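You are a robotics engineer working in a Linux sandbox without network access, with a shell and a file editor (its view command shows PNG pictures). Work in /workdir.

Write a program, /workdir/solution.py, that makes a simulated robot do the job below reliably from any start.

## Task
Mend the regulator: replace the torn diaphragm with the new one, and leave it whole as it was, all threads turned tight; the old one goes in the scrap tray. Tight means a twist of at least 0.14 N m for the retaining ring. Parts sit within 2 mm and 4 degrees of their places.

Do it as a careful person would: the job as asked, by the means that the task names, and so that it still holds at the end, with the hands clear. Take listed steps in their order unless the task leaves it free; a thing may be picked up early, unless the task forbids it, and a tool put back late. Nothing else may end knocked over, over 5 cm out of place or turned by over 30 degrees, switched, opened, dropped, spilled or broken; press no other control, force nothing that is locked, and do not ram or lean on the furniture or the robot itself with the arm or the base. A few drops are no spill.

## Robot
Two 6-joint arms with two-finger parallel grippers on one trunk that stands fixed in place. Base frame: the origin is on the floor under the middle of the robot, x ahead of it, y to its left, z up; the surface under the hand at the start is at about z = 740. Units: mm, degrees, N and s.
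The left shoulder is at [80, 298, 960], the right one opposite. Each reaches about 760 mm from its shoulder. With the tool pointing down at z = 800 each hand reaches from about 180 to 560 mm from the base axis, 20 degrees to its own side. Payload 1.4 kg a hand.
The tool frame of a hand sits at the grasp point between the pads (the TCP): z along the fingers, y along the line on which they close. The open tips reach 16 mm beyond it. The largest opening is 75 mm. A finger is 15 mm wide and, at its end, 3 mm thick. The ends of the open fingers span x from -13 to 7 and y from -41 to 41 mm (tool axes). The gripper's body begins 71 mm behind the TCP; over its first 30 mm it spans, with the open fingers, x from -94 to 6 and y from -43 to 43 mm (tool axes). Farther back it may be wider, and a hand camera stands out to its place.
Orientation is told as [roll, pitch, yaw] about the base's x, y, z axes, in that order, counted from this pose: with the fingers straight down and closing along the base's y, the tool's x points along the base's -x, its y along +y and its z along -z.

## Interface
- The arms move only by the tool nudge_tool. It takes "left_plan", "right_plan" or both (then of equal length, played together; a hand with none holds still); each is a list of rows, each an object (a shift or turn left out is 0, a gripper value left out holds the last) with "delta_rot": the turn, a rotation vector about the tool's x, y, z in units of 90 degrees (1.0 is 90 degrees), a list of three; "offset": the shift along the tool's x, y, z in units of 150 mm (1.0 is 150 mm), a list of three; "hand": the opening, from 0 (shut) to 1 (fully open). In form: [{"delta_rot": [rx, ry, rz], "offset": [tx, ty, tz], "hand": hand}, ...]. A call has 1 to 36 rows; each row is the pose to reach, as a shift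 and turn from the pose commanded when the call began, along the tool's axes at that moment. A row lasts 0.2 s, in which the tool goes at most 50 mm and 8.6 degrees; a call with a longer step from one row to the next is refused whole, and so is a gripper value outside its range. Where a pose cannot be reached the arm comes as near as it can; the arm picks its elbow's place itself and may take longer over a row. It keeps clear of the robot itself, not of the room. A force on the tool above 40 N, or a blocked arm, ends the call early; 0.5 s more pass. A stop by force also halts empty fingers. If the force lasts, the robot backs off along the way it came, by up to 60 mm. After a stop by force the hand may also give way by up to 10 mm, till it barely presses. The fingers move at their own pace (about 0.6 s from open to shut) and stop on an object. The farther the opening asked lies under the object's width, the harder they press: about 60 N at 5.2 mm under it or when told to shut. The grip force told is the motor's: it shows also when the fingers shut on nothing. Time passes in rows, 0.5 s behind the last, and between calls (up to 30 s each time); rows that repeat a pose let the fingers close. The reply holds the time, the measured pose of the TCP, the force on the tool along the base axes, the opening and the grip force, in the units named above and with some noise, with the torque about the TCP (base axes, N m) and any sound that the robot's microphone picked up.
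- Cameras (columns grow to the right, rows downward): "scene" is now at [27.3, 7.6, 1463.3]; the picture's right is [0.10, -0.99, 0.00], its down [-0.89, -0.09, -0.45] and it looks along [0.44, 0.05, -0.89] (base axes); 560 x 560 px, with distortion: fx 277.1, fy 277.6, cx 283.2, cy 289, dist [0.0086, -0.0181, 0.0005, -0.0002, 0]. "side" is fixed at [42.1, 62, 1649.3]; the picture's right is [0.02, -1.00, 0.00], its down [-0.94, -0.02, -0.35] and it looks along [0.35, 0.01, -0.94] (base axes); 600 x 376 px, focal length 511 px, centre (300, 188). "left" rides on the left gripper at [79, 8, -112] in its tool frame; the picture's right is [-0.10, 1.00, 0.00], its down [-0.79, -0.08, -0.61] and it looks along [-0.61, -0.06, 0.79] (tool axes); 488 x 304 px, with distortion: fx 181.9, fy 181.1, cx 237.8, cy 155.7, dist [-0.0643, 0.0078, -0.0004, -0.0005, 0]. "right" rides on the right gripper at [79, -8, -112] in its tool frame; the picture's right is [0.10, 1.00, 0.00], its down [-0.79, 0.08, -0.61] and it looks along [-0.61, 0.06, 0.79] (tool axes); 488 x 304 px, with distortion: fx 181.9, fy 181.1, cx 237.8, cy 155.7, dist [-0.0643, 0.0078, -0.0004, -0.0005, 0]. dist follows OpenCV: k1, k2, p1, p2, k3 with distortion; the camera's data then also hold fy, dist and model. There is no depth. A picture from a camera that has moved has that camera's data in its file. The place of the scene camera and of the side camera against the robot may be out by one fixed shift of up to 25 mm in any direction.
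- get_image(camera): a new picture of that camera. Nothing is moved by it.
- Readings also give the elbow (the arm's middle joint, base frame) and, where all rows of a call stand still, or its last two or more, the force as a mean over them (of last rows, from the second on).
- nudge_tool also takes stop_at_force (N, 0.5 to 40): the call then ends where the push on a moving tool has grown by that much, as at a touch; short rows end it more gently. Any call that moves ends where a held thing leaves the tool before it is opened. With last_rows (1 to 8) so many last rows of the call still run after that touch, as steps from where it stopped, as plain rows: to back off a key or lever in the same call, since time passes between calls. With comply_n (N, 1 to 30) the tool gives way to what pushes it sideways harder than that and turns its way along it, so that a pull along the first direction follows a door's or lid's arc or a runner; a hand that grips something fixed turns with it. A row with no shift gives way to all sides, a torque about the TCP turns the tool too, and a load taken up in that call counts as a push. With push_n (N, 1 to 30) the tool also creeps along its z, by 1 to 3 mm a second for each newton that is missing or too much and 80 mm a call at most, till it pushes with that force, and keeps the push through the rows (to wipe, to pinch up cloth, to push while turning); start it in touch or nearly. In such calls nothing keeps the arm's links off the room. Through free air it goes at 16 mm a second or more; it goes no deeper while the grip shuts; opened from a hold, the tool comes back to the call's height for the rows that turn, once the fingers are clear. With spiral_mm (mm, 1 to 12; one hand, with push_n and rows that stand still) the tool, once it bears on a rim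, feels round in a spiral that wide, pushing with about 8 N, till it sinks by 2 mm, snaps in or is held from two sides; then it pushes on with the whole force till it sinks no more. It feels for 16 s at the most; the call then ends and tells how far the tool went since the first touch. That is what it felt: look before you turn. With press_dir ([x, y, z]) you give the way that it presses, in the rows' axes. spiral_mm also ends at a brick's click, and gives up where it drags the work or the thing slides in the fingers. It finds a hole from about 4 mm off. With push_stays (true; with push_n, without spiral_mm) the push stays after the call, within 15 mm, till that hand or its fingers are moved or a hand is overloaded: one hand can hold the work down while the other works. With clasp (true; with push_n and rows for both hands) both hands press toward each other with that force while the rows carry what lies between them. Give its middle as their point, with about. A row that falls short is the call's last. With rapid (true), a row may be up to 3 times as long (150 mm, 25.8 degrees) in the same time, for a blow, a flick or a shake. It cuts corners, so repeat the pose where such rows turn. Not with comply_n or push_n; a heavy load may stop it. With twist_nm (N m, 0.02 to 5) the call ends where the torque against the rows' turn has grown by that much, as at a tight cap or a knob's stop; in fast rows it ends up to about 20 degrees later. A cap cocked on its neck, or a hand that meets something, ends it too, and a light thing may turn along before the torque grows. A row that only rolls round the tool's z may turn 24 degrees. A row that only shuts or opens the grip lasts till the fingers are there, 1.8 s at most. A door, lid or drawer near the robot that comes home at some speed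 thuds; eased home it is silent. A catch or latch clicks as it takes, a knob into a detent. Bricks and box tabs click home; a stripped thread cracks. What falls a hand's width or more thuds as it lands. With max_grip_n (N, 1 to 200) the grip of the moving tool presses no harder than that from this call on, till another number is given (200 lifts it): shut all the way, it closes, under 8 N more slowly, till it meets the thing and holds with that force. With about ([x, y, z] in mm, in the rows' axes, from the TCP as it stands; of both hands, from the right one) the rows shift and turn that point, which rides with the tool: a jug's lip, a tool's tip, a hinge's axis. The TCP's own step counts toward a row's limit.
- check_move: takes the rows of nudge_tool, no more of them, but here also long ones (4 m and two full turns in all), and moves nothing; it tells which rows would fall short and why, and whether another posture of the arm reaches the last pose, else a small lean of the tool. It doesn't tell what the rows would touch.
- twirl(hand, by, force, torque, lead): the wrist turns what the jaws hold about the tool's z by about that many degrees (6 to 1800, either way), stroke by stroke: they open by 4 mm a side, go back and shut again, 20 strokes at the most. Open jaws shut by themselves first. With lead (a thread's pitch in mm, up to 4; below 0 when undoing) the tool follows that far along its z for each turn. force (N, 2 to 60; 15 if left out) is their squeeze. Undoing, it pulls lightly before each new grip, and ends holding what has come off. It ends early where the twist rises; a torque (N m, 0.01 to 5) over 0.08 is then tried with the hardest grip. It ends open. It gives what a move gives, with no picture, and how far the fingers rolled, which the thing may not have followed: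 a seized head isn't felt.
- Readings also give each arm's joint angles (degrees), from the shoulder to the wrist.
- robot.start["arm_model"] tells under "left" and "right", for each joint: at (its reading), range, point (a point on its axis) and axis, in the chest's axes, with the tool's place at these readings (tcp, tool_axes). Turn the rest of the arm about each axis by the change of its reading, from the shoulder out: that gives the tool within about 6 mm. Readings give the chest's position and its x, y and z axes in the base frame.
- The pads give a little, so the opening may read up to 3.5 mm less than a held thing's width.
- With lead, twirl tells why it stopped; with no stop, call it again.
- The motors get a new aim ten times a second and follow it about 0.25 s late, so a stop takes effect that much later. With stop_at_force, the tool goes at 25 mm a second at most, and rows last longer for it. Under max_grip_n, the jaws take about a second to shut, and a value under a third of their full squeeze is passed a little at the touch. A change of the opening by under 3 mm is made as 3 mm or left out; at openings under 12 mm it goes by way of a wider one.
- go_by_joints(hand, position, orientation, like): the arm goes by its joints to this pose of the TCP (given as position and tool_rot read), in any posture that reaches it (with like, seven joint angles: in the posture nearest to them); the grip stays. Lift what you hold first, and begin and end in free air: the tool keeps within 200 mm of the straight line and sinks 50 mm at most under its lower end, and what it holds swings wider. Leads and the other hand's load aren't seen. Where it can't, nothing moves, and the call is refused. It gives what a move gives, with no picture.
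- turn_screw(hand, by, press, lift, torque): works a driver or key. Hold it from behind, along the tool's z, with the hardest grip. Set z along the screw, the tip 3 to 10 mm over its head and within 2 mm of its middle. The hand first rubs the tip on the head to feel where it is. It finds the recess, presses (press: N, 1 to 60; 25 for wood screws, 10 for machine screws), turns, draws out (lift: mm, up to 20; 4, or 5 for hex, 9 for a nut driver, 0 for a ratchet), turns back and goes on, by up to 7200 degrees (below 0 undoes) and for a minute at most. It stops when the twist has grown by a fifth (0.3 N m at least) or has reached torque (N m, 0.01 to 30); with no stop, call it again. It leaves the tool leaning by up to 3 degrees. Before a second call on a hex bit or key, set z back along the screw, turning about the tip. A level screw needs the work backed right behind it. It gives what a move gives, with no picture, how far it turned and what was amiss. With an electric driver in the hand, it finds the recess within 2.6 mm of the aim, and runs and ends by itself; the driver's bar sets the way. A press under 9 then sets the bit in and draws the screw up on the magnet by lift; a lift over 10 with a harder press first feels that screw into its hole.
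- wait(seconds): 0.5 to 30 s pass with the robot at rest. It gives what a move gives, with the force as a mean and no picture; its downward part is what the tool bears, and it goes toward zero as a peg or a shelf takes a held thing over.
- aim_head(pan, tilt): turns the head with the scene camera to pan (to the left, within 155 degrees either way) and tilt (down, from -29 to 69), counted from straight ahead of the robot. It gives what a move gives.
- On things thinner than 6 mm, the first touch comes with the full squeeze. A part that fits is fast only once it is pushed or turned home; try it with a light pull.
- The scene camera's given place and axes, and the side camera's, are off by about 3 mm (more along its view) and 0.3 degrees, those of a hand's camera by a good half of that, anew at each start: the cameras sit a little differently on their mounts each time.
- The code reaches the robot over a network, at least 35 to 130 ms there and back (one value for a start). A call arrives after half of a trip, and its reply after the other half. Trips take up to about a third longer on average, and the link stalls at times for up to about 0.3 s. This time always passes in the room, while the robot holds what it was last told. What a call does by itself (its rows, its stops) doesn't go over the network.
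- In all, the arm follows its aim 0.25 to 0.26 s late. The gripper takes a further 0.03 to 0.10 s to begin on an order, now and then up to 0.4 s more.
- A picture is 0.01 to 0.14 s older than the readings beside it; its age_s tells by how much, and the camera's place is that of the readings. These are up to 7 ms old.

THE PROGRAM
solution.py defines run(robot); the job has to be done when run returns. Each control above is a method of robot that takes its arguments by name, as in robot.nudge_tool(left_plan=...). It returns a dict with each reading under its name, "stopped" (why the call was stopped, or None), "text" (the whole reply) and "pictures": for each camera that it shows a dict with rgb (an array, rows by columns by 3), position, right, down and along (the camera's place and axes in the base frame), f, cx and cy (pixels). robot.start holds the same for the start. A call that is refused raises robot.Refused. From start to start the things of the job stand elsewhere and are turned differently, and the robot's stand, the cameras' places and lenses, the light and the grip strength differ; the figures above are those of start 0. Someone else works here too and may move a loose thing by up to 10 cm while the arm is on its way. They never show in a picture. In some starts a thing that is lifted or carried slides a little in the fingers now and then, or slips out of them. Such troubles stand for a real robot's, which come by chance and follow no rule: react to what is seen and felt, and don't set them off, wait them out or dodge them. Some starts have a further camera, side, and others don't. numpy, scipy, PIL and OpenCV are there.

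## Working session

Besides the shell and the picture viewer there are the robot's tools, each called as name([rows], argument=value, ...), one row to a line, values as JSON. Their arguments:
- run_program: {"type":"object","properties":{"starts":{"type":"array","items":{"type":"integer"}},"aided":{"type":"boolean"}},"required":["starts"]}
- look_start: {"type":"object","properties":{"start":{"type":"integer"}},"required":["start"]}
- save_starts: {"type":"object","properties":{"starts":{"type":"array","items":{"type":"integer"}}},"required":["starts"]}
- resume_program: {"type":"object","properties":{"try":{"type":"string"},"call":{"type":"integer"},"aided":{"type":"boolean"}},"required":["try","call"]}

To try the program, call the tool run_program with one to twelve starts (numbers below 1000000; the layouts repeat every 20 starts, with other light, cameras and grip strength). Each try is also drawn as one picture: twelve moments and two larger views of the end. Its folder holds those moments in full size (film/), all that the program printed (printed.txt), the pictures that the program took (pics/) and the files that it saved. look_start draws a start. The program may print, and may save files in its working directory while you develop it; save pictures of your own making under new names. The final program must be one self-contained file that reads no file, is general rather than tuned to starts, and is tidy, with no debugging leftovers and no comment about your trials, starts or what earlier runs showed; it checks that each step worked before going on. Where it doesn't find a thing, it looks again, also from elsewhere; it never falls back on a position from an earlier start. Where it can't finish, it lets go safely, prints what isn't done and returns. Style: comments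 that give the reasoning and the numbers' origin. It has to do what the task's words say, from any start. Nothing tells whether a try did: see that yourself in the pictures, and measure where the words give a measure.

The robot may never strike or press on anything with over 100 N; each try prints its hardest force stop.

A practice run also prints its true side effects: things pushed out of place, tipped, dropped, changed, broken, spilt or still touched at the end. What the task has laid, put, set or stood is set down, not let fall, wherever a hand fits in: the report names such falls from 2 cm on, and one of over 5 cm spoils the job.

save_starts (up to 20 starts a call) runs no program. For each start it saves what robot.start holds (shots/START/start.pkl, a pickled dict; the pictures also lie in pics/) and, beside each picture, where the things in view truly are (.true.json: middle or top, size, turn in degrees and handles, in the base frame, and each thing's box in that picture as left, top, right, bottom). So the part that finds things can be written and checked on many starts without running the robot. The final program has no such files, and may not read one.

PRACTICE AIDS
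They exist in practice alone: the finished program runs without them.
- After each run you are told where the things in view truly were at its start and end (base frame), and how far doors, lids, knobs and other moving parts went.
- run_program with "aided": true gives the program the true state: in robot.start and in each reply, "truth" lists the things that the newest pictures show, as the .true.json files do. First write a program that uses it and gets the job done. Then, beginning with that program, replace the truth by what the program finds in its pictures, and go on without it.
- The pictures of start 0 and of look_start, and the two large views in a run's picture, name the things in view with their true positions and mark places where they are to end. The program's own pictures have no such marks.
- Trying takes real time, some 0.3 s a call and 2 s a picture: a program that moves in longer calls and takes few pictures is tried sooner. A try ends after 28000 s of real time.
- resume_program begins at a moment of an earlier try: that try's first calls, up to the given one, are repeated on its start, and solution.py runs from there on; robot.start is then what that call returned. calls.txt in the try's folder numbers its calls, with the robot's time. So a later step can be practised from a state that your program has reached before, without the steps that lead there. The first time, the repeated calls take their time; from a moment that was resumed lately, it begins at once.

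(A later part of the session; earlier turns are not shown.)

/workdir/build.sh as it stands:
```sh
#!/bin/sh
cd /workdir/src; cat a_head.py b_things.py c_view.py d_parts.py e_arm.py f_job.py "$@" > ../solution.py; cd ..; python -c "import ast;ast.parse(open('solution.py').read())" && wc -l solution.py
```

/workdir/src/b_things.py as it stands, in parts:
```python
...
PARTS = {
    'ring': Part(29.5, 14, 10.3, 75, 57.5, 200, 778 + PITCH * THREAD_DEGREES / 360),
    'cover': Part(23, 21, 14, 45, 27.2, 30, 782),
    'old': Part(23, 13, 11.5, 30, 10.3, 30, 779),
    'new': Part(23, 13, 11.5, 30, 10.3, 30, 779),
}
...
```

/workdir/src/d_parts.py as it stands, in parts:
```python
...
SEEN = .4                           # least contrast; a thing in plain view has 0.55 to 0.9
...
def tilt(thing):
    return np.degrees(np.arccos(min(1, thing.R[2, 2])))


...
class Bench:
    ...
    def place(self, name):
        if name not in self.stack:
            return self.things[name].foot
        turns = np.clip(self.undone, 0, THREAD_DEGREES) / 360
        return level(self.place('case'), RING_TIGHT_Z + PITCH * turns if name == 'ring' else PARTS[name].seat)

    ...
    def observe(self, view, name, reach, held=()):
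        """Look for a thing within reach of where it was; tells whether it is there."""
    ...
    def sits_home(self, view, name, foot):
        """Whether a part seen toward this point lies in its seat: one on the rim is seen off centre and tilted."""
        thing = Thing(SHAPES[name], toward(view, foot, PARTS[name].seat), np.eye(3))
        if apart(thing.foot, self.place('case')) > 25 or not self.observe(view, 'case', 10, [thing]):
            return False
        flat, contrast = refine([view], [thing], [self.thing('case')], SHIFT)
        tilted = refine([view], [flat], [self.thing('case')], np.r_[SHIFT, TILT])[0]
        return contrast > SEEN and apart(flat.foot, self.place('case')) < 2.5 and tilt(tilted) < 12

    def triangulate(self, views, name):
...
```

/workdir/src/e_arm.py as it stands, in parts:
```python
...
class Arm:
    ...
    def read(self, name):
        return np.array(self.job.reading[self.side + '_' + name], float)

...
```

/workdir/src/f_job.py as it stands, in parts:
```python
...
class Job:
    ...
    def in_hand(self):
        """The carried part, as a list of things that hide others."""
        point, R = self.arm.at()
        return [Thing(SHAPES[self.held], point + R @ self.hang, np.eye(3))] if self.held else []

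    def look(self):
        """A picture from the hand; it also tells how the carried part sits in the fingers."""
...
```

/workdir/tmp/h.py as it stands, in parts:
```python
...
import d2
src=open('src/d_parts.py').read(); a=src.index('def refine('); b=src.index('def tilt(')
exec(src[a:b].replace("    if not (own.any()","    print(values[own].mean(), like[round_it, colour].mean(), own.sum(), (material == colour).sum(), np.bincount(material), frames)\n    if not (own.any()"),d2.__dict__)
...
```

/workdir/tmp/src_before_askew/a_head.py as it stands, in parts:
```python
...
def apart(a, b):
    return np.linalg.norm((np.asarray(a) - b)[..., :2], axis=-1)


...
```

```bash
cd /workdir; cat src/f_job.py
```

```text
# ---------------------------------------------------------------------- the job

LEANS = (13, 20, 26, 32)        # 13 degrees sets the fingertips' corner down; more reaches farther
RUN_PUSH = 10.                  # N that keep the case still while the ring runs free
FIRM_PUSH = 27.                 # the mat then holds about 0.26 N m; from 30 N on the pads slide down the ring
TIGHT = .2                      # the 0.14 N m asked, and a margin for the wrist's friction
CLEAR_Z = 835.                  # the fingers then clear any part, also one lying on the case
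TIP = 8.                        # degrees: puts a part's low edge 3 mm under its middle


class Job:
    def __init__(self, robot):
        self.robot, self.reading = robot, robot.start
        self.arms = [Arm(self, 'left'), Arm(self, 'right')]
        self.arm = None                 # the one at work; the other is parked
        self.bench = None
        self.held = None                # the part that is being carried
        self.hang = np.zeros(3)         # its foot from the grip point, in the tool's axes
        self.first_hang = None          # the same when it was taken
        self.lean = None                # the tool's lean at which it is level
        self.crooked = False            # whether it has slid or tipped in the fingers since

    def call(self, name, **arguments):
        self.reading = getattr(self.robot, name)(**arguments)
        return self.reading['stopped']

    def picture(self, camera):
        return View(self.robot.get_image(camera=camera)['pictures'][camera])

    # Looking.

    def survey(self):
        """Find the mat and the things on it with the head camera; the hand cameras refine that later."""
        for arm in self.arms:
            arm.park()
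        for pan, tilt in ((0, 62), (12, 54), (-12, 68)):
            self.call('aim_head', pan=pan, tilt=tilt)
            view = self.picture('scene')
            mat = find_mat(view)
            if mat:
                bench, view.like = Bench(mat), likeness(view, mat)
                if all(bench.observe(view, name, 290) for name in ('case', 'tray', 'new')):
                    self.bench, bench.stand = bench, bench.place('new')
                    return
        raise Trouble('the regulator, the new diaphragm and the tray are not all to be seen')

    def in_hand(self):
        """The carried part, as a list of things that hide others."""
        point, R = self.arm.at()
        return [Thing(SHAPES[self.held], point + R @ self.hang, np.eye(3))] if self.held else []

    def look(self):
        """A picture from the hand; it also tells how the carried part sits in the fingers."""
        view = self.arm.look()
        for thing in self.in_hand():
            point, R = self.arm.at()
            sight = (thing.foot - view.t) / np.linalg.norm(thing.foot - view.t)
            shifts = np.c_[[R[:, 1], np.cross(sight, R[:, 1])], np.zeros((2, 3))]
            behind = self.bench.near(point)
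            thing, contrast = refine([view], [thing], behind, shifts)
            # Flat pads let a round part tip only about the line on which they close.
            tipped = refine([view], [thing], behind, np.r_[shifts, [np.r_[0, 0, 0, 3 * R[:, 1]]]])[0]
            if contrast > SEEN:
                self.hang = R.T @ (thing.foot - point)
            self.crooked = contrast < SEEN or tilt(tipped) > 14 or np.linalg.norm(self.hang - self.first_hang) > 5
        return view

    def find(self, name):
        """Look for a thing.  True if it shows from here, False if only from farther off."""
        if self.bench.observe(self.look(), name, 110, self.in_hand()):
            return True
        point, R = self.arm.aimed()
        self.go(level(point, max(point[2], 865)), R)
        if self.bench.observe(self.look(), name, 200, self.in_hand()):
            return False
        if not self.held:
            self.arm.park()
        view = self.picture('scene')
        align(view, self.bench.mat)
        view.like = likeness(view, self.bench.mat)
        if self.bench.observe(view, name, 400, self.in_hand()):
            return False
        raise Trouble('the %s is nowhere to be seen' % TITLES[name])

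    def hover(self, name, above, attitude):
        """Bring the grip point, or the carried part's foot, this far over a thing's foot, wherever that is now."""
        sure = True
        for _ in range(8):
            aim = self.bench.place(name)
            R = attitude(aim)
            point = aim + above * UP - R @ self.hang
            self.travel(point if sure else level(point, max(point[2], CLEAR_Z)), R)
            seen = self.find(name)
            moved = np.linalg.norm(aim - self.bench.place(name)) if seen else np.inf
            if sure and moved < 4:
                if name == 'case' or name in self.bench.stack:
                    self.bench.home = self.bench.home or self.bench.things['case']
                return R
            sure = moved < 15
        raise Trouble('the %s does not stay in one place' % TITLES[name])

    # Choosing a hand and its attitude.

    def use_hand(self, *points):
        """The hand at work if it reaches these points easily, else the one that is nearer."""
        reach = {arm: max(apart(point, arm.points[0]) for point in points) for arm in self.arms}
        arm = self.arm if self.arm and reach[self.arm] < 490 else min(self.arms, key=reach.get)
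        if arm is not self.arm or not arm.calibrated:
            if self.arm and self.arm is not arm:
                self.arm.park()
            self.arm = arm
            if not arm.calibrated:
                arm.calibrate(self.bench.place('case'))
            self.travel(level(points[0], 850), self.attitude(points[0], self.lean_for(*points)))

    def yaw_for(self, point, lean, wish=0):
        """The yaw that the wrist can take there, nearest to a wished turn from straight."""
        bearing = self.arm.bearing(point)
        for turn in sorted(range(-90, 91, 15), key=lambda turn: abs(turn - wish)):
            if all(self.arm.can_reach(level(point, z), bearing + turn, lean) for z in (point[2] + 10, CLEAR_Z)):
                return bearing + turn
        return None

    def lean_for(self, *points):
        """A carried part has to stay level, so one lean serves for a whole carry."""
        for lean in LEANS:
            if all(self.yaw_for(point, lean) is not None for point in points):
                return lean
        raise Trouble('the work is out of reach')

    def attitude(self, point, lean=None, wish=0):
        yaw = self.yaw_for(point, lean or self.lean, wish)
        if yaw is None:
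            raise Trouble('the work is out of reach')
        return down(yaw, lean or self.lean)

    def swing_for(self):
        """The lean and half stroke with which the wrist can go round the ring."""
        ring = self.bench.place('ring')
        for lean, swing in ((13, 88), (13, 66), (20, 66), (26, 55), (32, 44), (32, 30)):
            if all(self.arm.can_reach(level(ring, z), self.arm.bearing(ring) + turn, lean)
                   for turn in (-swing, 0, swing) for z in (785, 825)):
                return lean, swing
        raise Trouble('the ring is out of reach')

    def travel(self, point, R):
        """Up if need be, across, and down."""
        start, R0 = self.arm.aimed()
        clear = self.bench.top() + 5 + (-(R @ self.hang)[2] if self.held else 8)
        if apart(start, point) > 12:
            if start[2] < clear - 1:
                self.go(level(start, clear), R0, step=10)
            if point[2] < clear - 1:
                self.go(level(point, clear), R)
        self.go(point, R)

    def go(self, point, R, **options):
        self.arm.move(point, R, **options)
        if self.held and not self.grips():
            raise Slipped('the %s has left the fingers' % TITLES[self.held])

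    def grips(self):
        return self.arm.read('width') > PARTS[self.held].width - 5

    # Taking and putting.

    def approach(self, name):
        """Bring the open fingers over a part; returns the tool's axes for taking it."""
        part, bench = PARTS[name], self.bench
        self.arm.jaws(part.opening)
        if bench.lies_on(name) != 'askew':
            for height in (32, 16):
                R = self.hover(name, part.grip + height, self.attitude)
        if bench.lies_on(name) != 'askew':
            return R
        foot, views = bench.place(name), []
        for wish in (-30, 30):
            self.travel(level(foot, CLEAR_Z), self.attitude(foot, wish=wish))
            views.append(self.look())
        if not bench.triangulate(views, name):
            raise Trouble('the %s lies so that it cannot be taken' % TITLES[name])
        # Closing along the line that it is tipped about, both pads meet it at one height.
        x, y, _ = bench.things[name].R[:, 2]
        R = self.attitude(foot, wish=wrap(2 * (np.degrees(np.arctan2(y, x)) - self.arm.bearing(foot))) / 2)
        self.travel(level(bench.place(name), CLEAR_Z), R)
        self.look()
        return R

    def grasp(self, name, R):
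        """Come down on the part and shut the fingers on it."""
        part, bench = PARTS[name], self.bench
        axis = UP if name in bench.stack else bench.things[name].R[:, 2]
        # The fingertip's corner is 3 mm beyond and 6 mm beside the grip point: 4.3 mm down at 13 degrees.
        lean = np.arccos(-R[2, 2])
        self.arm.settle(bench.place(name) + part.grip * axis + UP * (3 * np.cos(lean) + 6 * np.sin(lean) - 4.3), R, 8)
        if abs(self.arm.jaws(0, part.squeeze) - part.width) > 2.5:
            raise Trouble('the fingers get no proper hold of the %s' % TITLES[name])

    def release(self, opening, rise):
        self.arm.relax()
        if self.held:
            self.bench.loosen(self.held, self.in_hand()[0].foot)
        self.held, self.hang = None, np.zeros(3)
        self.arm.jaws(opening)
        point, R = self.arm.aimed()
        self.go(point + rise * UP, R, step=8)

    def take(self, name):
        bench = self.bench
        self.grasp(name, self.approach(name))
        (point, R), foot, case = self.arm.at(), bench.place(name), bench.place('case')
        threaded = name == 'ring' and name in bench.stack
        rise = 25 if threaded or bench.lies_on(name) == 'askew' else 12
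        self.held, self.crooked = name, False
        self.hang = self.first_hang = R.T @ (foot - point) * [1, 0, 1]      # the jaws centre it
        bench.loosen(name, foot)
        self.go(point + rise * UP, R, step=4)
        # A case that has risen with the ring is seen some 20 mm farther off.
        if threaded and not (bench.observe(self.look(), 'case', 12, self.in_hand())
                             and apart(case, bench.place('case')) < 8):
            self.go(point, R, push=2, step=3)
            self.release(75, 24)
            bench.join(name)
            raise Trouble('the retaining ring is still on its thread')

    def set_down(self, foot, R):
        self.go(foot - R @ self.hang + 6 * UP, R, step=8)
        self.go(foot - R @ self.hang, R, push=3, step=3)    # the push finds the surface within 6 mm
        self.release(PARTS[self.held].opening, 32)

    def lay_aside(self):
        """Set the carried part on the mat: near the case, within easy reach, with room for the open fingers."""
        bench, case = self.bench, self.bench.place('case')
        spots = bench.mat.points(np.stack(np.meshgrid(*[np.arange(45 - half, half - 44, 5) for half in MAT_HALF]), -1))
        spots = spots.reshape(-1, 3)
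        cost = (apart(spots, case) + 3 * np.maximum(0, abs(apart(spots, self.arm.points[0]) - 380) - 70)
                + 3 * np.maximum(0, 320 - spots[:, 0]))
        taken = [(case, 48), (case - 45 * heading(bench.case_yaw()), 32), (bench.place('tray'), 71), (bench.stand, 23)]
        taken += [(bench.place(name), PARTS[name].radius) for name in bench.rests if name != self.held]
        for _ in range(5):
            room = np.min([apart(spots, centre) - radius for centre, radius in taken], 0)
            spot = spots[np.argmin(cost + 10 * np.maximum(0, 62 - room))]
            if self.yaw_for(spot, self.lean) is not None:
                R = self.attitude(spot)
                self.travel(level(spot, bench.top() + 5) - R @ self.hang, R)
                if is_bare(self.look(), spot, self.in_hand()):
                    return self.set_down(spot, R)
            taken.append((spot, 0))
        raise Trouble('there is no free place on the mat')

    def slide_in(self, yaw):
        """Put the carried part in or on the neck, whose play of half a millimetre is finer than the aim.

        Tipped, its low edge passes the rim some millimetres off.  Sliding then takes that
        edge to the neck's wall, which centres the part, and levelling it brings the rest home.
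        """
        name, arm, centre = self.held, self.arm, self.bench.place('case')
        tip = TIP if self.lean < 25 and arm.can_reach(level(centre, 795), yaw, self.lean + TIP) else -TIP
        # More lean lowers the edge toward the robot.  The ring's edge passes outside the neck.
        way = heading(yaw) * np.sign(tip) * (1 if name == 'ring' else -1)

        def pose(along, z, tip):
            R = down(yaw, self.lean + tip)
            return level(centre + along * way, z) - R @ self.hang, R

        # Centred and level at first, so that the cover's hole passes over the diaphragm's boss.
        arm.settle(*pose(0, NECK_Z + 8, 0), 8)
        self.go(*pose(0, NECK_Z + 2, 0), step=3)
        self.go(*pose(-4, NECK_Z + 2, 0), step=2)
        self.go(*pose(-4, NECK_Z, tip), push=1, turn_step=2)
        self.go(*pose(4.5, NECK_Z, tip), push=1, step=1.5)
        self.go(*pose(3, NECK_Z - 3, 0), push=1, turn_step=2)
        self.go(*pose(2, PARTS[name].seat, 0), push=3, step=1, hold=2)

    def seat(self):
        """Slide the carried part in, and let go only when it is felt or seen to be down."""
        name, arm, bench = self.held, self.arm, self.bench
        for _ in range(3):
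            for above in (20, 5):
                R = self.hover('case', bench.top() + above - MAT_Z, self.attitude)
            if self.crooked:
                raise Trouble('the %s has shifted in the fingers' % TITLES[name])
            self.slide_in(yaw_of(R))
            # Caught on the rim it stays 3 to 9 mm higher.
            foot = self.in_hand()[0].foot
            if foot[2] < PARTS[name].seat + 2 or bench.sits_home(arm.look(), name, foot):
                return self.release(PARTS[name].opening, 32)
            self.go(level(foot, bench.top() + 5) - R @ self.hang, R, step=4)
        raise Trouble('the %s does not go in' % TITLES[name])

    def check(self, name):
        """See where a part has come to lie."""
        bench = self.bench
        if not self.find(name):
            self.use_hand(bench.place(name))
            self.hover(name, CLEAR_Z - bench.place(name)[2], lambda point: self.attitude(point, self.lean_for(point)))
        if bench.lies_on(name) == 'askew' and bench.sits_home(self.look(), name, bench.place(name)):
            bench.join(name)

    def carry(self, name, goal):
        """Bring a part to the mat, the tray or the case, and see that it got there."""
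        bench = self.bench
        if bench.lies_on(name) in (None, 'askew'):
            self.check(name)
        if bench.lies_on(name) == 'askew' and goal == 'case':
            self.carry(name, 'mat')         # that sets it level again
        if bench.lies_on(name) == goal:
            return
        places = [bench.place(name)] + ([bench.place(goal)] if goal != 'mat' else [])
        self.use_hand(*places)
        self.lean = self.lean_for(*places)
        self.take(name)
        if goal == 'case':
            self.seat()
        elif goal == 'tray':
            R = self.hover('tray', bench.top() + 5 - MAT_Z, self.attitude)
            self.set_down(level(bench.place('tray'), TRAY_FLOOR_Z), R)
        else:
            self.lay_aside()
        self.check(name)
        if bench.lies_on(name) != goal:
            raise Trouble('the %s does not lie as it should' % TITLES[name])

    def recover(self):
        """After trouble: set down what is still carried, open the hand and lift it clear."""
        if self.held and self.grips():
            self.lay_aside()
        elif self.arm:
            if self.held:
                self.bench.loosen(self.held, level(self.arm.at()[0], MAT_Z))
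                self.held = None
            opening = np.clip(self.arm.read('width') + 20, 30, 75)
            self.release(opening, max(0, 830 - self.arm.at()[0][2]))

    # The ring.

    def grasp_ring(self, turn):
        """Take the ring with the wrist wound back; returns its yaw and lean, and how much of the turn it can make."""
        self.use_hand(self.bench.place('case'))
        lean, swing = self.swing_for()
        turn = np.clip(turn, -2 * swing, 2 * swing)
        start = self.arm.bearing(self.bench.place('case')) - turn / 2
        self.arm.jaws(PARTS['ring'].opening)
        self.grasp('ring', self.hover('ring', PARTS['ring'].grip + 24, lambda point: down(start, lean)))
        return start, lean, turn

    def release_ring(self):
        self.release(75, 24)
        if not self.find('case'):
            self.hover('case', 65, lambda point: self.attitude(point, self.lean_for(point)))

    def stroke(self, turn, push, until=None):
        """Turn the ring, pressing the case onto the mat, in steps until the twist is reached if one is given.

        Returns whether it was, and the share of the turn that only dragged the case round.
        """
        start, lean, turn = self.grasp_ring(turn)
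        arm, bench = self.arm, self.bench
        (point, R), case_yaw, twists = arm.at(), bench.case_yaw(), [0]
        self.go(point, down(start, lean), push=push)
        steps = int(abs(turn) // 11) if until else 1
        for share in np.arange(1, steps + 1) / steps:
            self.go(point, down(start + turn * share, lean), push=push, hold=3 if until else 0, turn_step=11)
            twists.append(-np.sign(turn) * arm.read('wrist_torque')[2])
            # A twist that stays a little lower is that of the case sliding on the mat.
            reached = bool(until) and (min(twists[-2:]) >= until or min(twists[-4:]) >= .85 * until)
            if reached:
                break
        turned = wrap(yaw_of(arm.at()[1]) - yaw_of(R), turn / 2)
        self.release_ring()
        dragged = wrap(bench.case_yaw() - case_yaw, turned / 2)
        bench.undone += turned - dragged
        return reached, dragged / turned

    def take_ring_off(self):
        bench = self.bench
        if bench.lies_on('ring') in (None, 'askew'):
            self.check('ring')
        if 'ring' in bench.stack and bench.undone > THREAD_DEGREES - 90:
            # Once back on the neck, it catches there until it has been turned in a little.
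            bench.undone = min(bench.undone, THREAD_DEGREES)
            self.stroke(-45, RUN_PUSH)
        while 'ring' in bench.stack and bench.undone < THREAD_DEGREES + 50:
            # A short stroke while it is tight, since a ring that sticks only drags the case round.
            turn, push = (60, FIRM_PUSH) if bench.undone < 30 else (THREAD_DEGREES + 90 - bench.undone, RUN_PUSH)
            if self.stroke(turn, push)[1] > .5:
                raise Trouble('the case turns with the retaining ring')
        self.carry('ring', 'mat')

    def put_ring_on(self):
        bench, free = self.bench, True
        self.carry('ring', 'case')
        for _ in range(20):
            if free and bench.undone > 110:
                free = self.stroke(60 - bench.undone, RUN_PUSH)[1] < .3
            # Once it bears, the twist grows by about 0.01 N m a degree until the case slides on the mat.
            elif self.stroke(-360, FIRM_PUSH, until=TIGHT)[0]:
                if bench.undone < 270:
                    return
                self.take_ring_off()
                raise Trouble('the retaining ring has jammed before the end of its thread')
        raise Trouble('the retaining ring does not get tight')

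    def square_up(self):
        """Set the regulator back as it stood.  It is lifted for that, so nothing twists the ring."""
        bench = self.bench
        for corrections in range(5):
            home = bench.home or bench.things['case']
            turn = wrap(yaw_of(home.R) - bench.case_yaw())
            if abs(turn) < 3 + 2 * corrections and apart(home.foot, bench.place('case')) < 1.5 + corrections:
                return
            start, lean, turn = self.grasp_ring(turn)
            point = self.arm.at()[0]
            goal = point + bench.home.foot - bench.place('case')
            self.go(point + 5 * UP, down(start, lean), step=3)
            self.arm.settle(goal + 5 * UP, down(start + turn, lean), 5)
            self.go(goal, down(start + turn, lean), push=2, step=3)
            self.release_ring()
        raise Trouble('the regulator does not stand as it did')

    def steps(self):
        return [('find the work', self.survey),
                ('take the retaining ring off', self.take_ring_off),
                ('lift the purge cover out', lambda: self.carry('cover', 'mat')),
                ('put the torn diaphragm in the scrap tray', lambda: self.carry('old', 'tray')),
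                ('put the new diaphragm in', lambda: self.carry('new', 'case')),
                ('put the purge cover back', lambda: self.carry('cover', 'case')),
                ('screw the retaining ring on tight', self.put_ring_on),
                ('set the regulator straight', self.square_up),
                ('take the hands away', lambda: self.arm.park())]

    def attempt(self, step, tries):
        """Tells whether the step got done."""
        for count in range(tries):
            try:
                if count:
                    self.recover()
                step()
                return True
            except (Trouble, self.robot.Refused) as trouble:
                print('Trouble: %s.' % trouble)
        return False


def run(robot):
    job = Job(robot)
    steps = job.steps()
    for number, (title, step) in enumerate(steps):
        if not job.attempt(step, 7):
            if job.attempt(job.recover, 2) and job.arm:
                job.attempt(job.arm.park, 1)
            print('Not done: %s.' % '; '.join(title for title, _ in steps[number:]))
            return
    print('The regulator is mended and tight, and the torn diaphragm lies in the scrap tray.')
```

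```bash
cd /workdir; cat src/z_aid.py src/z_drop.py src/z_seat.py; cat dev/d2.py; ls runs | tail -5; ./build.sh
```

```text
import pickle, time, traceback, copy, sys
np.set_printoptions(precision=1,suppress=True,linewidth=200)
LOG=[]; OUT=[]
def note(*a): OUT.append(' '.join(str(x) for x in a))
_print=print
def print(*a): _print(*a); note('>>',*a)
NAMES={'ring':'retaining ring','cover':'purge cover','old':'torn diaphragm','new':'new diaphragm','case':'regulator case','tray':'scrap tray'}
def true_of(truth,name):
    for t in truth or []:
        if t['name']==NAMES.get(name,name):
            c=np.array(t['centre']); yaw=wrap(t['yaw']+90); c[2]=t['foot_top_z'][0]
            if name=='case': c=c+rot(yaw*UP)@[17,2,0]
            return c,yaw,t['tilt']
def frame_of(truth,mat):
    b=true_of(truth,'regulator job board')
    return None if not b else (lambda p: mat.points((p-b[0])[:2])+UP*(p[2]-MAT_Z))
JOB=[]
_observe,_refine,_sits,_bare=Bench.observe,refine,Bench.sits_home,is_bare
LAST=[]
def refine(*a): r=_refine(*a); LAST.append(r); return r
def observe(s,view,name,reach,held=()):
    ok=_observe(s,view,name,reach,held); n='case' if name in s.stack else name; th,share=LAST[-1]; j=JOB[0]
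    t=true_of(j.truth,n); f=frame_of(j.truth,s.mat); ex=''
    if t and f: ex='err %s tilt %d'%(th.foot-f(t[0]),t[2])+(' yawerr %.0f'%wrap(yaw_of(th.R)-t[1]-s.mat.yaw) if n=='case' else '')
    note('   #%d see'%(len(LOG)-1),n,'OK' if ok else 'MISSED','%.2f'%share,th.foot,'%.0f'%yaw_of(th.R) if n=='case' else s.rests.get(n),ex,'edges',j.arm and j.arm.edges)
    return ok
def tri(s,views,name):
    ok=_tri(s,views,name); th=s.things[name]; j=JOB[0]; f=frame_of(j.truth,s.mat); t=[x for x in j.truth or [] if x['name']==NAMES[name]]
    note('  TRI',name,ok,'share %.2f'%LAST[-1][1],th.foot,'tilt %.0f'%tilt(th),th.R[:,2]*10,t and f and 'true tilt %d mid err %s'%(t[0]['tilt'],th.foot+PARTS[name].height/2*th.R[:,2]-f(np.array(t[0]['centre']))),'#%d'%(len(LOG)-1)); return ok
_tri=Bench.triangulate; Bench.triangulate=tri
def sits(s,view,name,foot):
    ok=_sits(s,view,name,foot); t,c=true_of(JOB[0].truth,name),true_of(JOB[0].truth,'case')
    note('  SITS',name,ok,'off %.1f tilt %.1f'%(apart(LAST[-2][0].foot,s.place('case')),tilt(LAST[-1][0])),'true',t and c and (t[0]-c[0],t[2])); return ok
def is_bare(view,spot,held):
    points=grid(spot,24,3); like=sample(view,points)[np.isinf(cast(view.t,points,held)[1])]
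    note('   bare %.2f'%(like[:,MAT].sum()/like[:,:MIRROR].sum()),spot); return _bare(view,spot,held)
Bench.observe,Bench.sits_home=observe,sits
_Job=Job
class Job(_Job):
    truth=None; step=''
    def __init__(s,robot): super().__init__(robot); JOB[:]=[s]
    def call(s,name,**k):
        st=super().call(name,**k); o=s.reading; a,b=o['text'].split('time_s',1); ex=(a+b.split('head pan, tilt')[-1].split(']',1)[-1]).replace('\n',' ; ').strip(' ;')
        ex=ex.replace('stops so far: ','#')
        if len(ex)>3: note('   !!',o['time_s'],ex[:300])
        return st
    def picture(s,camera):
        tidy()
        o=s.robot.get_image(camera=camera); s.truth=o.get('truth'); pic=o['pictures'][camera]; v=View(pic); b=s.bench
        LOG.append(dict(cam=camera,pic=dict(pic),view=v,truth=s.truth,step=s.step,held=s.held,hang=s.hang,
            bench=b and dict(mat=(b.mat.centre,b.mat.yaw),things={k:(t.foot,t.R) for k,t in b.things.items()},stack=list(b.stack),rests=dict(b.rests),undone=b.undone,stand=b.stand),
            reading={k:x for k,x in s.reading.items() if k not in('pictures','text','truth','arm_model')}))
        return v
    def look(s):
        n=len(LAST); v=super().look(); LOG[-1]['hand']=s.arm.pose()+(float(s.arm.read('width')),)
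        if s.held:
            t=true_of(s.truth,s.held); f=frame_of(s.truth,s.bench.mat)
            note('   #%d held'%(len(LOG)-1),s.held,s.hang,'slid %.1f tilt %.1f share %.2f'%(np.linalg.norm(s.hang-s.first_hang),tilt(LAST[-1][0]),LAST[-2][1]),s.crooked,t and f and 'err %s tilt %d'%(s.in_hand()[0].foot-f(t[0]),t[2]))
        return v
    def st(s,tag):
        a=s.arm; g,R=a.at(); note('  %-12s t%.0f %s'%(tag,s.reading['time_s'],a.side),g,'aim',g-a.aimed()[0],'yaw %.0f'%yaw_of(R),'F',a.read('force'),'Tz %.2f'%a.read('wrist_torque')[2],'w',a.read('width'),a.read('grasp_force'))
    def go(s,*a,**k):
        super().go(*a,**k)
        if k.get('push'): s.st('push %d'%k['push'])
    def stroke(s,*a,**k):
        r=super().stroke(*a,**k); t,c=true_of(s.truth,'ring'),true_of(s.truth,'case'); note('  STROKE',a,k,r,'undone %.0f'%s.bench.undone,'true rel',t and c and wrap(t[1]-c[1])); return r
    def grasp(s,name,*a,**k): super().grasp(name,*a,**k); s.st('grasp '+name)
    def attempt(s,step,tries):
        note('STEP',s.reading['time_s'],[t for t,_ in s.steps()][min(8,len([o for o in OUT if o.startswith('STEP')]))]); s.step=OUT[-1]; return super().attempt(step,tries)
def tidy():
    for e in LOG[-2:]:
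        v=e.pop('view',None)
        if v: e.update(t=v.t,R=v.R)
    open('notes.txt','w').write('\n'.join(OUT)+'\n')
def dump():
    tidy()
    pickle.dump(LOG,open('log.pkl','wb')); open('notes.txt','w').write('\n'.join(OUT)+'\n')
_run=run
def run(robot):
    LOG.append(dict(cam=None,start={k:x for k,x in robot.start.items() if k!='pictures'}))
    try: _run(robot)
    except Exception: traceback.print_exc(file=sys.stdout)
    dump()


_Job2=Job
class Job(_Job2):
    drop=None
    def slide_in(s,yaw):
        if s.drop is None: return super().slide_in(yaw)
        d,s.drop=s.drop,None; p,R=s.arm.aimed(); s.go(p+d,R); s.arm.jaws(PARTS[s.held].opening); s.call('wait',seconds=1); s.picture(s.arm.side)
        t,c=true_of(s.truth,s.held),true_of(s.truth,'case'); note('DROP',s.held,d,'true',t and c and (t[0]-c[0],t[2]),'#%d'%(len(LOG)-1)); raise Slipped('dropped')
    def trials(s,name,n):
        rng=np.random.default_rng(int(abs(s.bench.stand[1])*100)+len(name))
        for k in range(n):
            s.drop=heading(rng.uniform(0,360))*rng.uniform(3,22)+UP*rng.uniform(0,4)
            ok=s.attempt(lambda: s.carry(name,'case'),5)
            t,c=true_of(s.truth,name),true_of(s.truth,'case')
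            note('TRIAL',name,'ok',ok,'true',t and c and (t[0]-c[0],t[2]),'#%d'%(len(LOG)-1))
            if not ok or not s.attempt(s.take_ring_off if name=='ring' else lambda: s.carry(name,'mat'),3): raise SystemError
    def steps(s):
        st=super().steps()
        return st[:4]+[('t',lambda: s.trials('new',4)),st[4],('t',lambda: s.trials('cover',4)),st[5],('t',lambda: s.trials('ring',4))]+st[6:]


_Job2=Job
class Job(_Job2):
    inject=None
    def slide_in(s,yaw):
        hang=s.hang; R=down(yaw,s.lean); h=heading(yaw); name=s.held
        if s.inject is not None:
            d=s.inject[0]*h+s.inject[1]*np.cross(UP,h)+s.inject[2]*UP
            f=frame_of(s.truth,s.bench.mat); t,c=true_of(s.truth,s.held),true_of(s.truth,'case')
            own=f and t and c and (f(t[0])-s.in_hand()[0].foot)-(f(c[0])-s.bench.place('case'))
            s.hang=s.hang-R.T@d; s.total=None if own is None else np.array([(own+d)@h,(own+d)@np.cross(UP,h),(own+d)[2]])
        try: super().slide_in(yaw)
        finally: s.hang=hang
        note('SLIDE',name,'inj',s.inject,'total',s.inject is not None and s.total,'high %.1f'%(s.in_hand()[0].foot[2]-PARTS[name].seat)); s.inject=None
    def trials(s,name,n):
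        rng=np.random.default_rng(int(abs(s.bench.stand[1])*100)+len(name))
        for k in range(n):
            s.inject=rng.normal(0,1,3)*[2.2,1.8,1.2]; s.total=None
            ok=s.attempt(lambda: s.carry(name,'case'),1)
            t,c=true_of(s.truth,name),true_of(s.truth,'case')
            note('TRIAL',name,'ok',ok,'true',t and c and (t[0]-c[0],t[2]),'#%d'%(len(LOG)-1)); s.inject=None
            if not ok: s.attempt(s.recover,2)
            if not s.attempt(s.take_ring_off if name=='ring' else lambda: s.carry(name,'mat'),3): raise SystemError
    def steps(s):
        st=super().steps()
        return st[:6]+[('t',lambda: s.trials('ring',12))]+st[6:]
import pickle,glob,sys,numpy as np,cv2,os,time
sys.path.insert(0,'/workdir/dev')
from viz import savem
np.set_printoptions(precision=2,suppress=True,linewidth=200)
for f in ('a_head.py','b_things.py','c_view.py','d_parts.py'): exec(compile(open('/workdir/src/'+f).read(),f,'exec'))
_a=open('/workdir/src/z_aid.py').read(); exec(_a[_a.index('NAMES='):_a.index('JOB=[]')])
def load(r):
    L=pickle.load(open('/workdir/runs/'+r+'/log.pkl','rb'))
    for k,e in enumerate(L): e['k']=k; e['run']=r
    return L
def bench_of(e):
    d=e['bench']; b=Bench(Mat(*d['mat'])); b.things={k:Thing(SHAPES[k],*x) for k,x in d['things'].items()}
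    b.stack=list(d['stack']); b.rests=dict(d['rests']); b.undone=d['undone']; b.stand=d['stand']; return b
def view_of(e,like=True):
    v=View(e['pic']); v.t,v.R=e['t'],e['R']
    if like: v.like=likeness(v,Mat(*e['bench']['mat']),e.get('hand'))
    return v
def truth_of(e,name):
    t=true_of(e['truth'],name); f=frame_of(e['truth'],Mat(*e['bench']['mat']))
    return t and f and (f(t[0]),t[1],t[2])
def crop(v,p,half=50,sc=4,gamma=.7):
    u=v.project(p); l,t=int(u[0])-half,int(u[1])-half
    im=cv2.copyMakeBorder(v.rgb,400,400,400,400,0)
    l,t=int(np.clip(l,-390,v.rgb.shape[1]+200)),int(np.clip(t,-390,v.rgb.shape[0]+200))
    im=(255*(im[t+400:t+400+2*half,l+400:l+400+2*half]/255)**gamma).astype(np.uint8)
    return cv2.resize(im,None,fx=sc,fy=sc,interpolation=cv2.INTER_CUBIC),(l,t)
def label(im,s): cv2.putText(im,s,(3,14),0,.45,(255,0,255),1,cv2.LINE_AA); return im
def sheet(items,cols=5,half=50,sc=3,fn='/workdir/tmp/a.png'):
    ims=[]; cache={}
    for r,k,n in items:
        e=cache.setdefault(r,None) or cache.__setitem__(r,load(r)) or cache[r]; e=cache[r][k]; v=view_of(e,False)
        t=truth_of(e,n) if e['truth'] else None; p=t[0] if t else bench_of(e).place(n)
        ims.append(label(crop(v,p+8*UP,half,sc)[0],'%s #%d %s'%(r[9:],k,t and 'z%.0f tilt %d'%(t[0][2],t[2]))))
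    savem(ims,cols,fn)
026_start51
027_start40
027_start46
028_start41
028_start44
1249 solution.py
```

```bash
cd /workdir; python - <<'E'
import re
p='src/f_job.py'; s=open(p).read()
s=s.replace("return self.arm.read('width') > PARTS[self.held].width - 5","return abs(self.arm.read('width') - PARTS[self.held].width) < 5")
s=s.replace("bench.observe(self.look(), 'case', 12, self.in_hand())","bench.observe(self.arm.look(), 'case', 12, self.in_hand())")
open(p,'w').write(s)
p='src/d_parts.py'; s=open(p).read()
s=s.replace("""        return contrast > SEEN and apart(flat.foot, self.place('case')) < 2.5 and tilt(tilted) < 12
""","""        limit = 14 if name in ('old', 'new') else 7     # a low part's tilt is seen less sharply
        return contrast > SEEN and apart(flat.foot, self.place('case')) < 2.5 and tilt(tilted) < limit
""")
open(p,'w').write(s)
E
grep -h SITS runs/02[2-8]*/notes.txt | awk '{print $2,$3,$5,$7,$8,$9,$10,$11,$12,$13,$14}' | sort | awk '{print}' | head -150; ./build.sh
```

```text
cover False 0.0 0.0 true (array([ 0.9, 5. , 39. ]),
cover False 0.0 0.0 true (array([ 1.9, 3.4, 37. ]), 0)
cover False 0.0 0.0 true (array([ 9.1, -3. , 38. ]),
cover False 0.0 0.0 true (array([-1.2, -2.5, 35. ]), 2) 
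cover False 0.0 0.0 true (array([-2. , 7.6, 39. ]), 0)
cover False 11.5 3.4 true (array([ 5.4, 1.9, 36. ]), 10)
cover False 12.4 2.4 true (array([ 5.7, -2.9, 34. ]), 10)
cover False 2.6 11.2 true (array([-4.1, -3.1, 34. ]), 9) 
cover False 2.6 12.3 true (array([-4.1, -3.1, 34. ]), 9) 
cover False 2.9 12.9 true (array([-0.1, 1. , 31. ]), 7)
cover False 79.6 0.0 true (array([48.9, 60.2, 0. ]), 180) 
cover False 81.9 0.0 true (array([48.9, 60.2, 0. ]), 180) 
cover False 82.7 0.0 true (array([46.9, 65.2, 0. ]), 180) 
cover False 88.2 0.0 true (array([49.9, 75.2, 0. ]), 180) 
cover False 90.7 0.0 true (array([49.9, 75.2, 0. ]), 180) 
cover False 91.4 0.0 true (array([53.9, 72.2, 0. ]), 180) 
cover False 91.5 0.0 true (array([53.9, 72.2, 0. ]), 180) 
cover False 91.9 0.0 true (array([46.9, 65.2, 0. ]), 180) 
cover True 0.3 2.7 true (array([-0.6, 0.6, 31. ]), 0) 
cover True 0.3 3.0 true (array([-0.1, 0.2, 31. ]), 0) 
cover True 0.3 3.1 true (array([-0. , 0.9, 31. ]), 0)
cover True 0.3 3.2 true (array([ 0.1, -0.3, 31. ]), 0)
cover True 0.4 1.1 true (array([ 0.1, 0. , 31. ]),
cover True 0.4 1.5 true (array([ 0.4, -0.4, 31. ]), 0)
cover True 0.5 3.0 true (array([ 0.9, 0.4, 31. ]), 0)
cover True 0.5 3.1 true (array([ 1. , -0.1, 31. ]),
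cover True 0.6 2.7 true (array([-0.6, 0.4, 31. ]), 0) 
cover True 0.6 2.7 true (array([-1.2, -0. , 31. ]), 0)
cover True 0.7 2.1 true (array([-0.4, -0.2, 31. ]), 0) 
cover True 0.8 3.0 true (array([-0.1, 1.1, 31. ]), 0) 
cover True 0.8 3.4 true (array([ 0.9, 0.4, 31. ]), 0)
cover True 0.9 2.1 true (array([ 0.1, 0. , 31. ]),
cover True 0.9 2.4 true (array([ 0.3, 0.1, 31. ]), 0)
cover True 0.9 3.1 true (array([ 0.1, 0.8, 31. ]), 0)
cover True 1.2 2.1 true (array([ 0.3, -0.2, 31. ]), 0)
cover True 1.3 2.4 true (array([-0.2, 0.1, 31. ]), 0) 
cover True 1.4 3.0 true (array([-0.1, 0.3, 31. ]), 0) 
cover True 1.4 4.4 true (array([-0.1, 1.7, 31. ]), 0) 
cover True 1.6 1.5 true (array([-0.7, -0.5, 31. ]), 0) 
cover True 1.7 4.7 true (array([-0.1, 0.7, 31. ]), 0) 
cover True 1.9 3.0 true (array([-0.7, -0.2, 31. ]), 0) 
cover True 1.9 5.0 true (array([-0. , 0.9, 31. ]), 0)
cover True 2.5 9.0 true (array([-0.1, 1. , 31. ]), 7)
new False 11.8 15.9 true (array([-11.5, 7.4, 36. ]), 0) 
new False 12.1 15.4 true (array([-11.5, 7.4, 36. ]), 0) 
new False 20.7 8.0 true (array([12.2, 9.5, 36. ]), 0) 
new False 20.8 6.9 true (array([12.2, 9.5, 36. ]), 0) 
new False 3.4 15.1 true (array([ 0.4, 1.7, 22. ]), 21)
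new False 3.4 15.4 true (array([ 0.1, -0.7, 16. ]), 31)
new False 8.2 16.5 true (array([ 0.5, 0.4, 22. ]), 27)
new False 8.7 15.5 true (array([ 0.3, 4.2, 22. ]), 24)
new False 8.9 15.8 true (array([ 0.5, 0.4, 22. ]), 27)
new False 9.0 15.4 true (array([ 0.3, 4.2, 22. ]), 24)
new True 0.2 5.8 true (array([-0.2, 0. , 28. ]), 0)
new True 0.3 7.1 true (array([ 0.9, 1.2, 28. ]), 0)
new True 0.3 9.0 true (array([-0.1, 0.9, 28. ]), 0) 
new True 0.4 6.0 true (array([-0.4, -0.4, 28. ]), 0) 
new True 0.4 6.4 true (array([-0.5, 0.8, 28. ]), 0) 
new True 0.4 7.4 true (array([ 0.4, 0.4, 28. ]), 0)
new True 0.4 8.1 true (array([-1., 1., 28.]), 0)  
new True 0.5 10.0 true (array([-0.9, -0.7, 28. ]), 0) 
new True 0.5 10.6 true (array([ 0.4, 0.7, 28. ]), 0)
new True 0.5 11.7 true (array([ 0.5, 0.4, 28. ]), 0)
new True 0.5 5.7 true (array([-0.7, 0.3, 28. ]), 0) 
new True 0.5 6.2 true (array([-0.2, 1.1, 28. ]), 0) 
new True 0.5 6.9 true (array([-0.5, -0.5, 28. ]), 0) 
new True 0.5 7.5 true (array([-0.1, 0.3, 28. ]), 0) 
new True 0.5 7.5 true (array([-0.9, 0.7, 28. ]), 0) 
new True 0.5 8.8 true (array([-0.3, 0.5, 28. ]), 0) 
new True 0.5 9.0 true (array([ 0.1, -0.1, 28. ]), 0)
new True 0.5 9.1 true (array([-1.2, -0.1, 28. ]), 0) 
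new True 0.5 9.6 true (array([ 0.1, 0.4, 28. ]), 0)
new True 0.5 9.6 true (array([ 0.2, 0.8, 28. ]), 0)
new True 0.6 10.1 true (array([-0.9, -0.3, 28. ]), 0) 
new True 0.6 10.6 true (array([ 0.4, 0.9, 28. ]), 0)
new True 0.6 4.8 true (array([-1. , 0.8, 28. ]), 0)
new True 0.6 5.4 true (array([ 0.7, 0.1, 28. ]), 0)
new True 0.6 5.8 true (array([-0.5, 0.3, 28. ]), 0) 
new True 0.6 9.1 true (array([-0.1, -0.1, 28. ]), 0) 
new True 0.6 9.3 true (array([-0.6, -0.1, 28. ]), 0) 
new True 0.6 9.4 true (array([-0.1, 0.9, 28. ]), 0) 
new True 0.7 10.1 true (array([ 0. , 0.7, 28. ]),
new True 0.7 10.2 true (array([ 0.1, 1.1, 28. ]), 0)
new True 0.7 11.7 true (array([-0.7, 0.2, 28. ]), 0) 
new True 0.7 6.9 true (array([-1.1, 0.2, 28. ]), 0) 
new True 0.7 8.1 true (array([ 0.3, 0.1, 28. ]), 0)
new True 0.8 8.0 true (array([-0.9, -0.1, 28. ]), 0) 
new True 0.8 9.0 true (array([ 0.4, 0.9, 28. ]), 0)
new True 1.1 10.4 true (array([ 0.9, 0.7, 28. ]), 0)
ring True 0.1 1.7 true (array([-0.2, 1. , 31. ]), 0)
ring True 0.4 2.4 true (array([ 0.4, 0.7, 31. ]), 0)
ring True 0.5 1.7 true (array([ 0.5, 0.4, 31. ]), 0)
ring True 0.7 0.8 true (array([ 0.1, -0.2, 31. ]), 0)
ring True 0.7 1.1 true (array([-0.1, 0.2, 31. ]), 0) 
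ring True 0.7 3.1 true (array([ 0.3, 1.1, 31. ]), 0)
ring True 1.3 1.7 true (array([ 0.1, -0.3, 31. ]), 0)
ring True 1.4 1.5 true (array([-0. , 0.9, 31. ]), 0)
1250 solution.py
```

run_program(starts=[60,61,62,63])

```text
start 60: the program ran to its end; ended at 437 s after 362 calls; force stops 0; side effects: none; picture: runs/029_start60/film.png
truly, at the start (base frame, mm): new diaphragm middle [325.0, 205.0, 771.0], turned 90.0 degrees; purge cover middle [380.0, 70.0, 792.0], turned -90.0 degrees; retaining ring middle [380.0, 70.0, 785.0], turned -90.0 degrees; scrap top [410.0, -125.0, 755.0], turned -90.0 degrees; regulator case middle [363.0, 68.0, 769.0], turned -90.0 degrees; scrap tray middle [410.0, -125.0, 765.0], turned -90.0 degrees; regulator job board middle [355.0, 70.0, 752.0], turned -90.0 degrees; regulator leaflet middle [645.0, 73.0, 873.0], turned -94.0 degrees; blue hose middle [502.0, -355.0, 744.0]
truly, at the end (base frame, mm): new diaphragm middle [378.0, 69.0, 785.0], turned 63.0 degrees; purge cover middle [378.0, 68.0, 792.0], turned -97.0 degrees; retaining ring middle [378.0, 69.0, 785.0], turned 22.0 degrees; torn diaphragm middle [412.0, -128.0, 761.0], turned -109.0 degrees; scrap top [410.0, -125.0, 755.0], turned -90.0 degrees; blue hose middle [502.0, -355.0, 744.0]; red hose middle [502.0, -473.0, 744.0]; scrap tray middle [410.0, -125.0, 765.0], turned -90.0 degrees; regulator case middle [361.0, 67.0, 769.0], turned -93.0 degrees; regulator job board middle [355.0, 70.0, 752.0], turned -90.0 degrees; blue hose plug middle [607.0, -387.0, 747.0], turned -90.0 degrees; blue hose plug middle [607.0, -323.0, 747.0], turned -90.0 degrees; red hose plug middle [607.0, -441.0, 747.0], turned -90.0 degrees;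 red hose plug middle [607.0, -505.0, 747.0], turned -90.0 degrees; green hose plug middle [607.0, -559.0, 747.0], turned -90.0 degrees
The regulator is mended and tight, and the torn diaphragm lies in the scrap tray.

start 61: the program ran to its end; ended at 462 s after 397 calls; force stops 0; side effects: none; picture: runs/029_start61/film.png
truly, at the start (base frame, mm): new diaphragm middle [375.0, 155.0, 771.0], turned 90.0 degrees; purge cover middle [430.0, 20.0, 792.0], turned -90.0 degrees; retaining ring middle [430.0, 20.0, 785.0], turned -90.0 degrees; scrap top [460.0, -175.0, 755.0], turned -90.0 degrees; scrap tray middle [460.0, -175.0, 765.0], turned -90.0 degrees; regulator case middle [413.0, 18.0, 769.0], turned -90.0 degrees; regulator job board middle [405.0, 20.0, 752.0], turned -90.0 degrees; regulator leaflet middle [690.0, -54.0, 873.0], turned -87.0 degrees; blue hose middle [552.0, -405.0, 744.0]
truly, at the end (base frame, mm): new diaphragm middle [429.0, 18.0, 785.0], turned 60.0 degrees; purge cover middle [429.0, 18.0, 792.0], turned -95.0 degrees; retaining ring middle [429.0, 18.0, 785.0], turned 21.0 degrees; torn diaphragm middle [464.0, -175.0, 761.0], turned -102.0 degrees; scrap top [460.0, -175.0, 755.0], turned -90.0 degrees; scrap tray middle [460.0, -175.0, 765.0], turned -90.0 degrees; blue hose middle [552.0, -405.0, 744.0]; red hose middle [552.0, -523.0, 744.0]; regulator case middle [412.0, 16.0, 769.0], turned -94.0 degrees; blue hose plug middle [657.0, -373.0, 747.0], turned -90.0 degrees; regulator job board middle [405.0, 20.0, 752.0], turned -90.0 degrees; blue hose plug middle [657.0, -437.0, 747.0], turned -90.0 degrees; red hose plug middle [657.0, -491.0, 747.0], turned -90.0 degrees
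The regulator is mended and tight, and the torn diaphragm lies in the scrap tray.

start 62: the program ran to its end; ended at 456 s after 372 calls; force stops 0; side effects: none; picture: runs/029_start62/film.png
truly, at the start (base frame, mm): new diaphragm middle [275.0, 205.0, 771.0], turned 90.0 degrees; purge cover middle [330.0, 70.0, 792.0], turned -90.0 degrees; retaining ring middle [330.0, 70.0, 785.0], turned -90.0 degrees; scrap top [360.0, -125.0, 755.0], turned -90.0 degrees; scrap tray middle [360.0, -125.0, 765.0], turned -90.0 degrees; regulator case middle [313.0, 68.0, 769.0], turned -90.0 degrees; regulator job board middle [305.0, 70.0, 752.0], turned -90.0 degrees; regulator leaflet middle [606.0, 87.0, 873.0], turned -96.0 degrees; blue hose middle [452.0, -355.0, 744.0]; blue hose plug middle [557.0, -323.0, 747.0], turned -90.0 degrees; blue hose plug middle [557.0, -387.0, 747.0], turned -90.0 degrees
truly, at the end (base frame, mm): new diaphragm middle [331.0, 66.0, 785.0], turned 68.0 degrees; purge cover middle [331.0, 67.0, 792.0], turned -97.0 degrees; retaining ring middle [331.0, 67.0, 785.0], turned 11.0 degrees; torn diaphragm middle [359.0, -128.0, 761.0], turned -103.0 degrees; scrap top [360.0, -125.0, 755.0], turned -90.0 degrees; blue hose middle [452.0, -355.0, 744.0]; red hose middle [452.0, -473.0, 744.0]; scrap tray middle [360.0, -125.0, 765.0], turned -90.0 degrees; blue hose plug middle [557.0, -387.0, 747.0], turned -90.0 degrees; blue hose plug middle [557.0, -323.0, 747.0], turned -90.0 degrees; red hose plug middle [557.0, -441.0, 747.0], turned -90.0 degrees; regulator case middle [313.0, 65.0, 769.0], turned -92.0 degrees; red hose plug middle [557.0, -505.0, 747.0], turned -90.0 degrees; regulator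 job board middle [305.0, 70.0, 752.0], turned -90.0 degrees; green hose plug middle [557.0, -559.0, 747.0], turned -90.0 degrees; regulator leaflet middle [606.0, 87.0, 873.0], turned -96.0 degrees
The regulator is mended and tight, and the torn diaphragm lies in the scrap tray.

start 63: the program ran to its end; ended at 501 s after 430 calls; force stops 0; side effects: none; picture: runs/029_start63/film.png
truly, at the start (base frame, mm): new diaphragm middle [375.0, 155.0, 771.0], turned 90.0 degrees; purge cover middle [430.0, 20.0, 792.0], turned -90.0 degrees; retaining ring middle [430.0, 20.0, 785.0], turned -90.0 degrees; scrap top [460.0, -175.0, 755.0], turned -90.0 degrees; scrap tray middle [460.0, -175.0, 765.0], turned -90.0 degrees; regulator case middle [413.0, 18.0, 769.0], turned -90.0 degrees; regulator job board middle [405.0, 20.0, 752.0], turned -90.0 degrees; regulator leaflet middle [671.0, -79.0, 873.0], turned -92.0 degrees; blue hose middle [552.0, -405.0, 744.0]
truly, at the end (base frame, mm): new diaphragm middle [429.0, 22.0, 785.0], turned -21.0 degrees; purge cover middle [429.0, 22.0, 792.0], turned -92.0 degrees; retaining ring middle [429.0, 22.0, 785.0], turned 24.0 degrees; torn diaphragm middle [463.0, -179.0, 761.0], turned -18.0 degrees; scrap top [460.0, -175.0, 755.0], turned -90.0 degrees; scrap tray middle [460.0, -175.0, 765.0], turned -90.0 degrees; blue hose middle [552.0, -405.0, 744.0]; red hose middle [552.0, -523.0, 744.0]; regulator case middle [412.0, 20.0, 769.0], turned -91.0 degrees; regulator job board middle [405.0, 20.0, 752.0], turned -90.0 degrees; blue hose plug middle [658.0, -373.0, 747.0], turned -90.0 degrees; blue hose plug middle [658.0, -437.0, 747.0], turned -90.0 degrees; red hose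 plug middle [658.0, -491.0, 747.0], turned -90.0 degrees
Trouble: the case turns with the retaining ring.
The regulator is mended and tight, and the torn diaphragm lies in the scrap tray.
```

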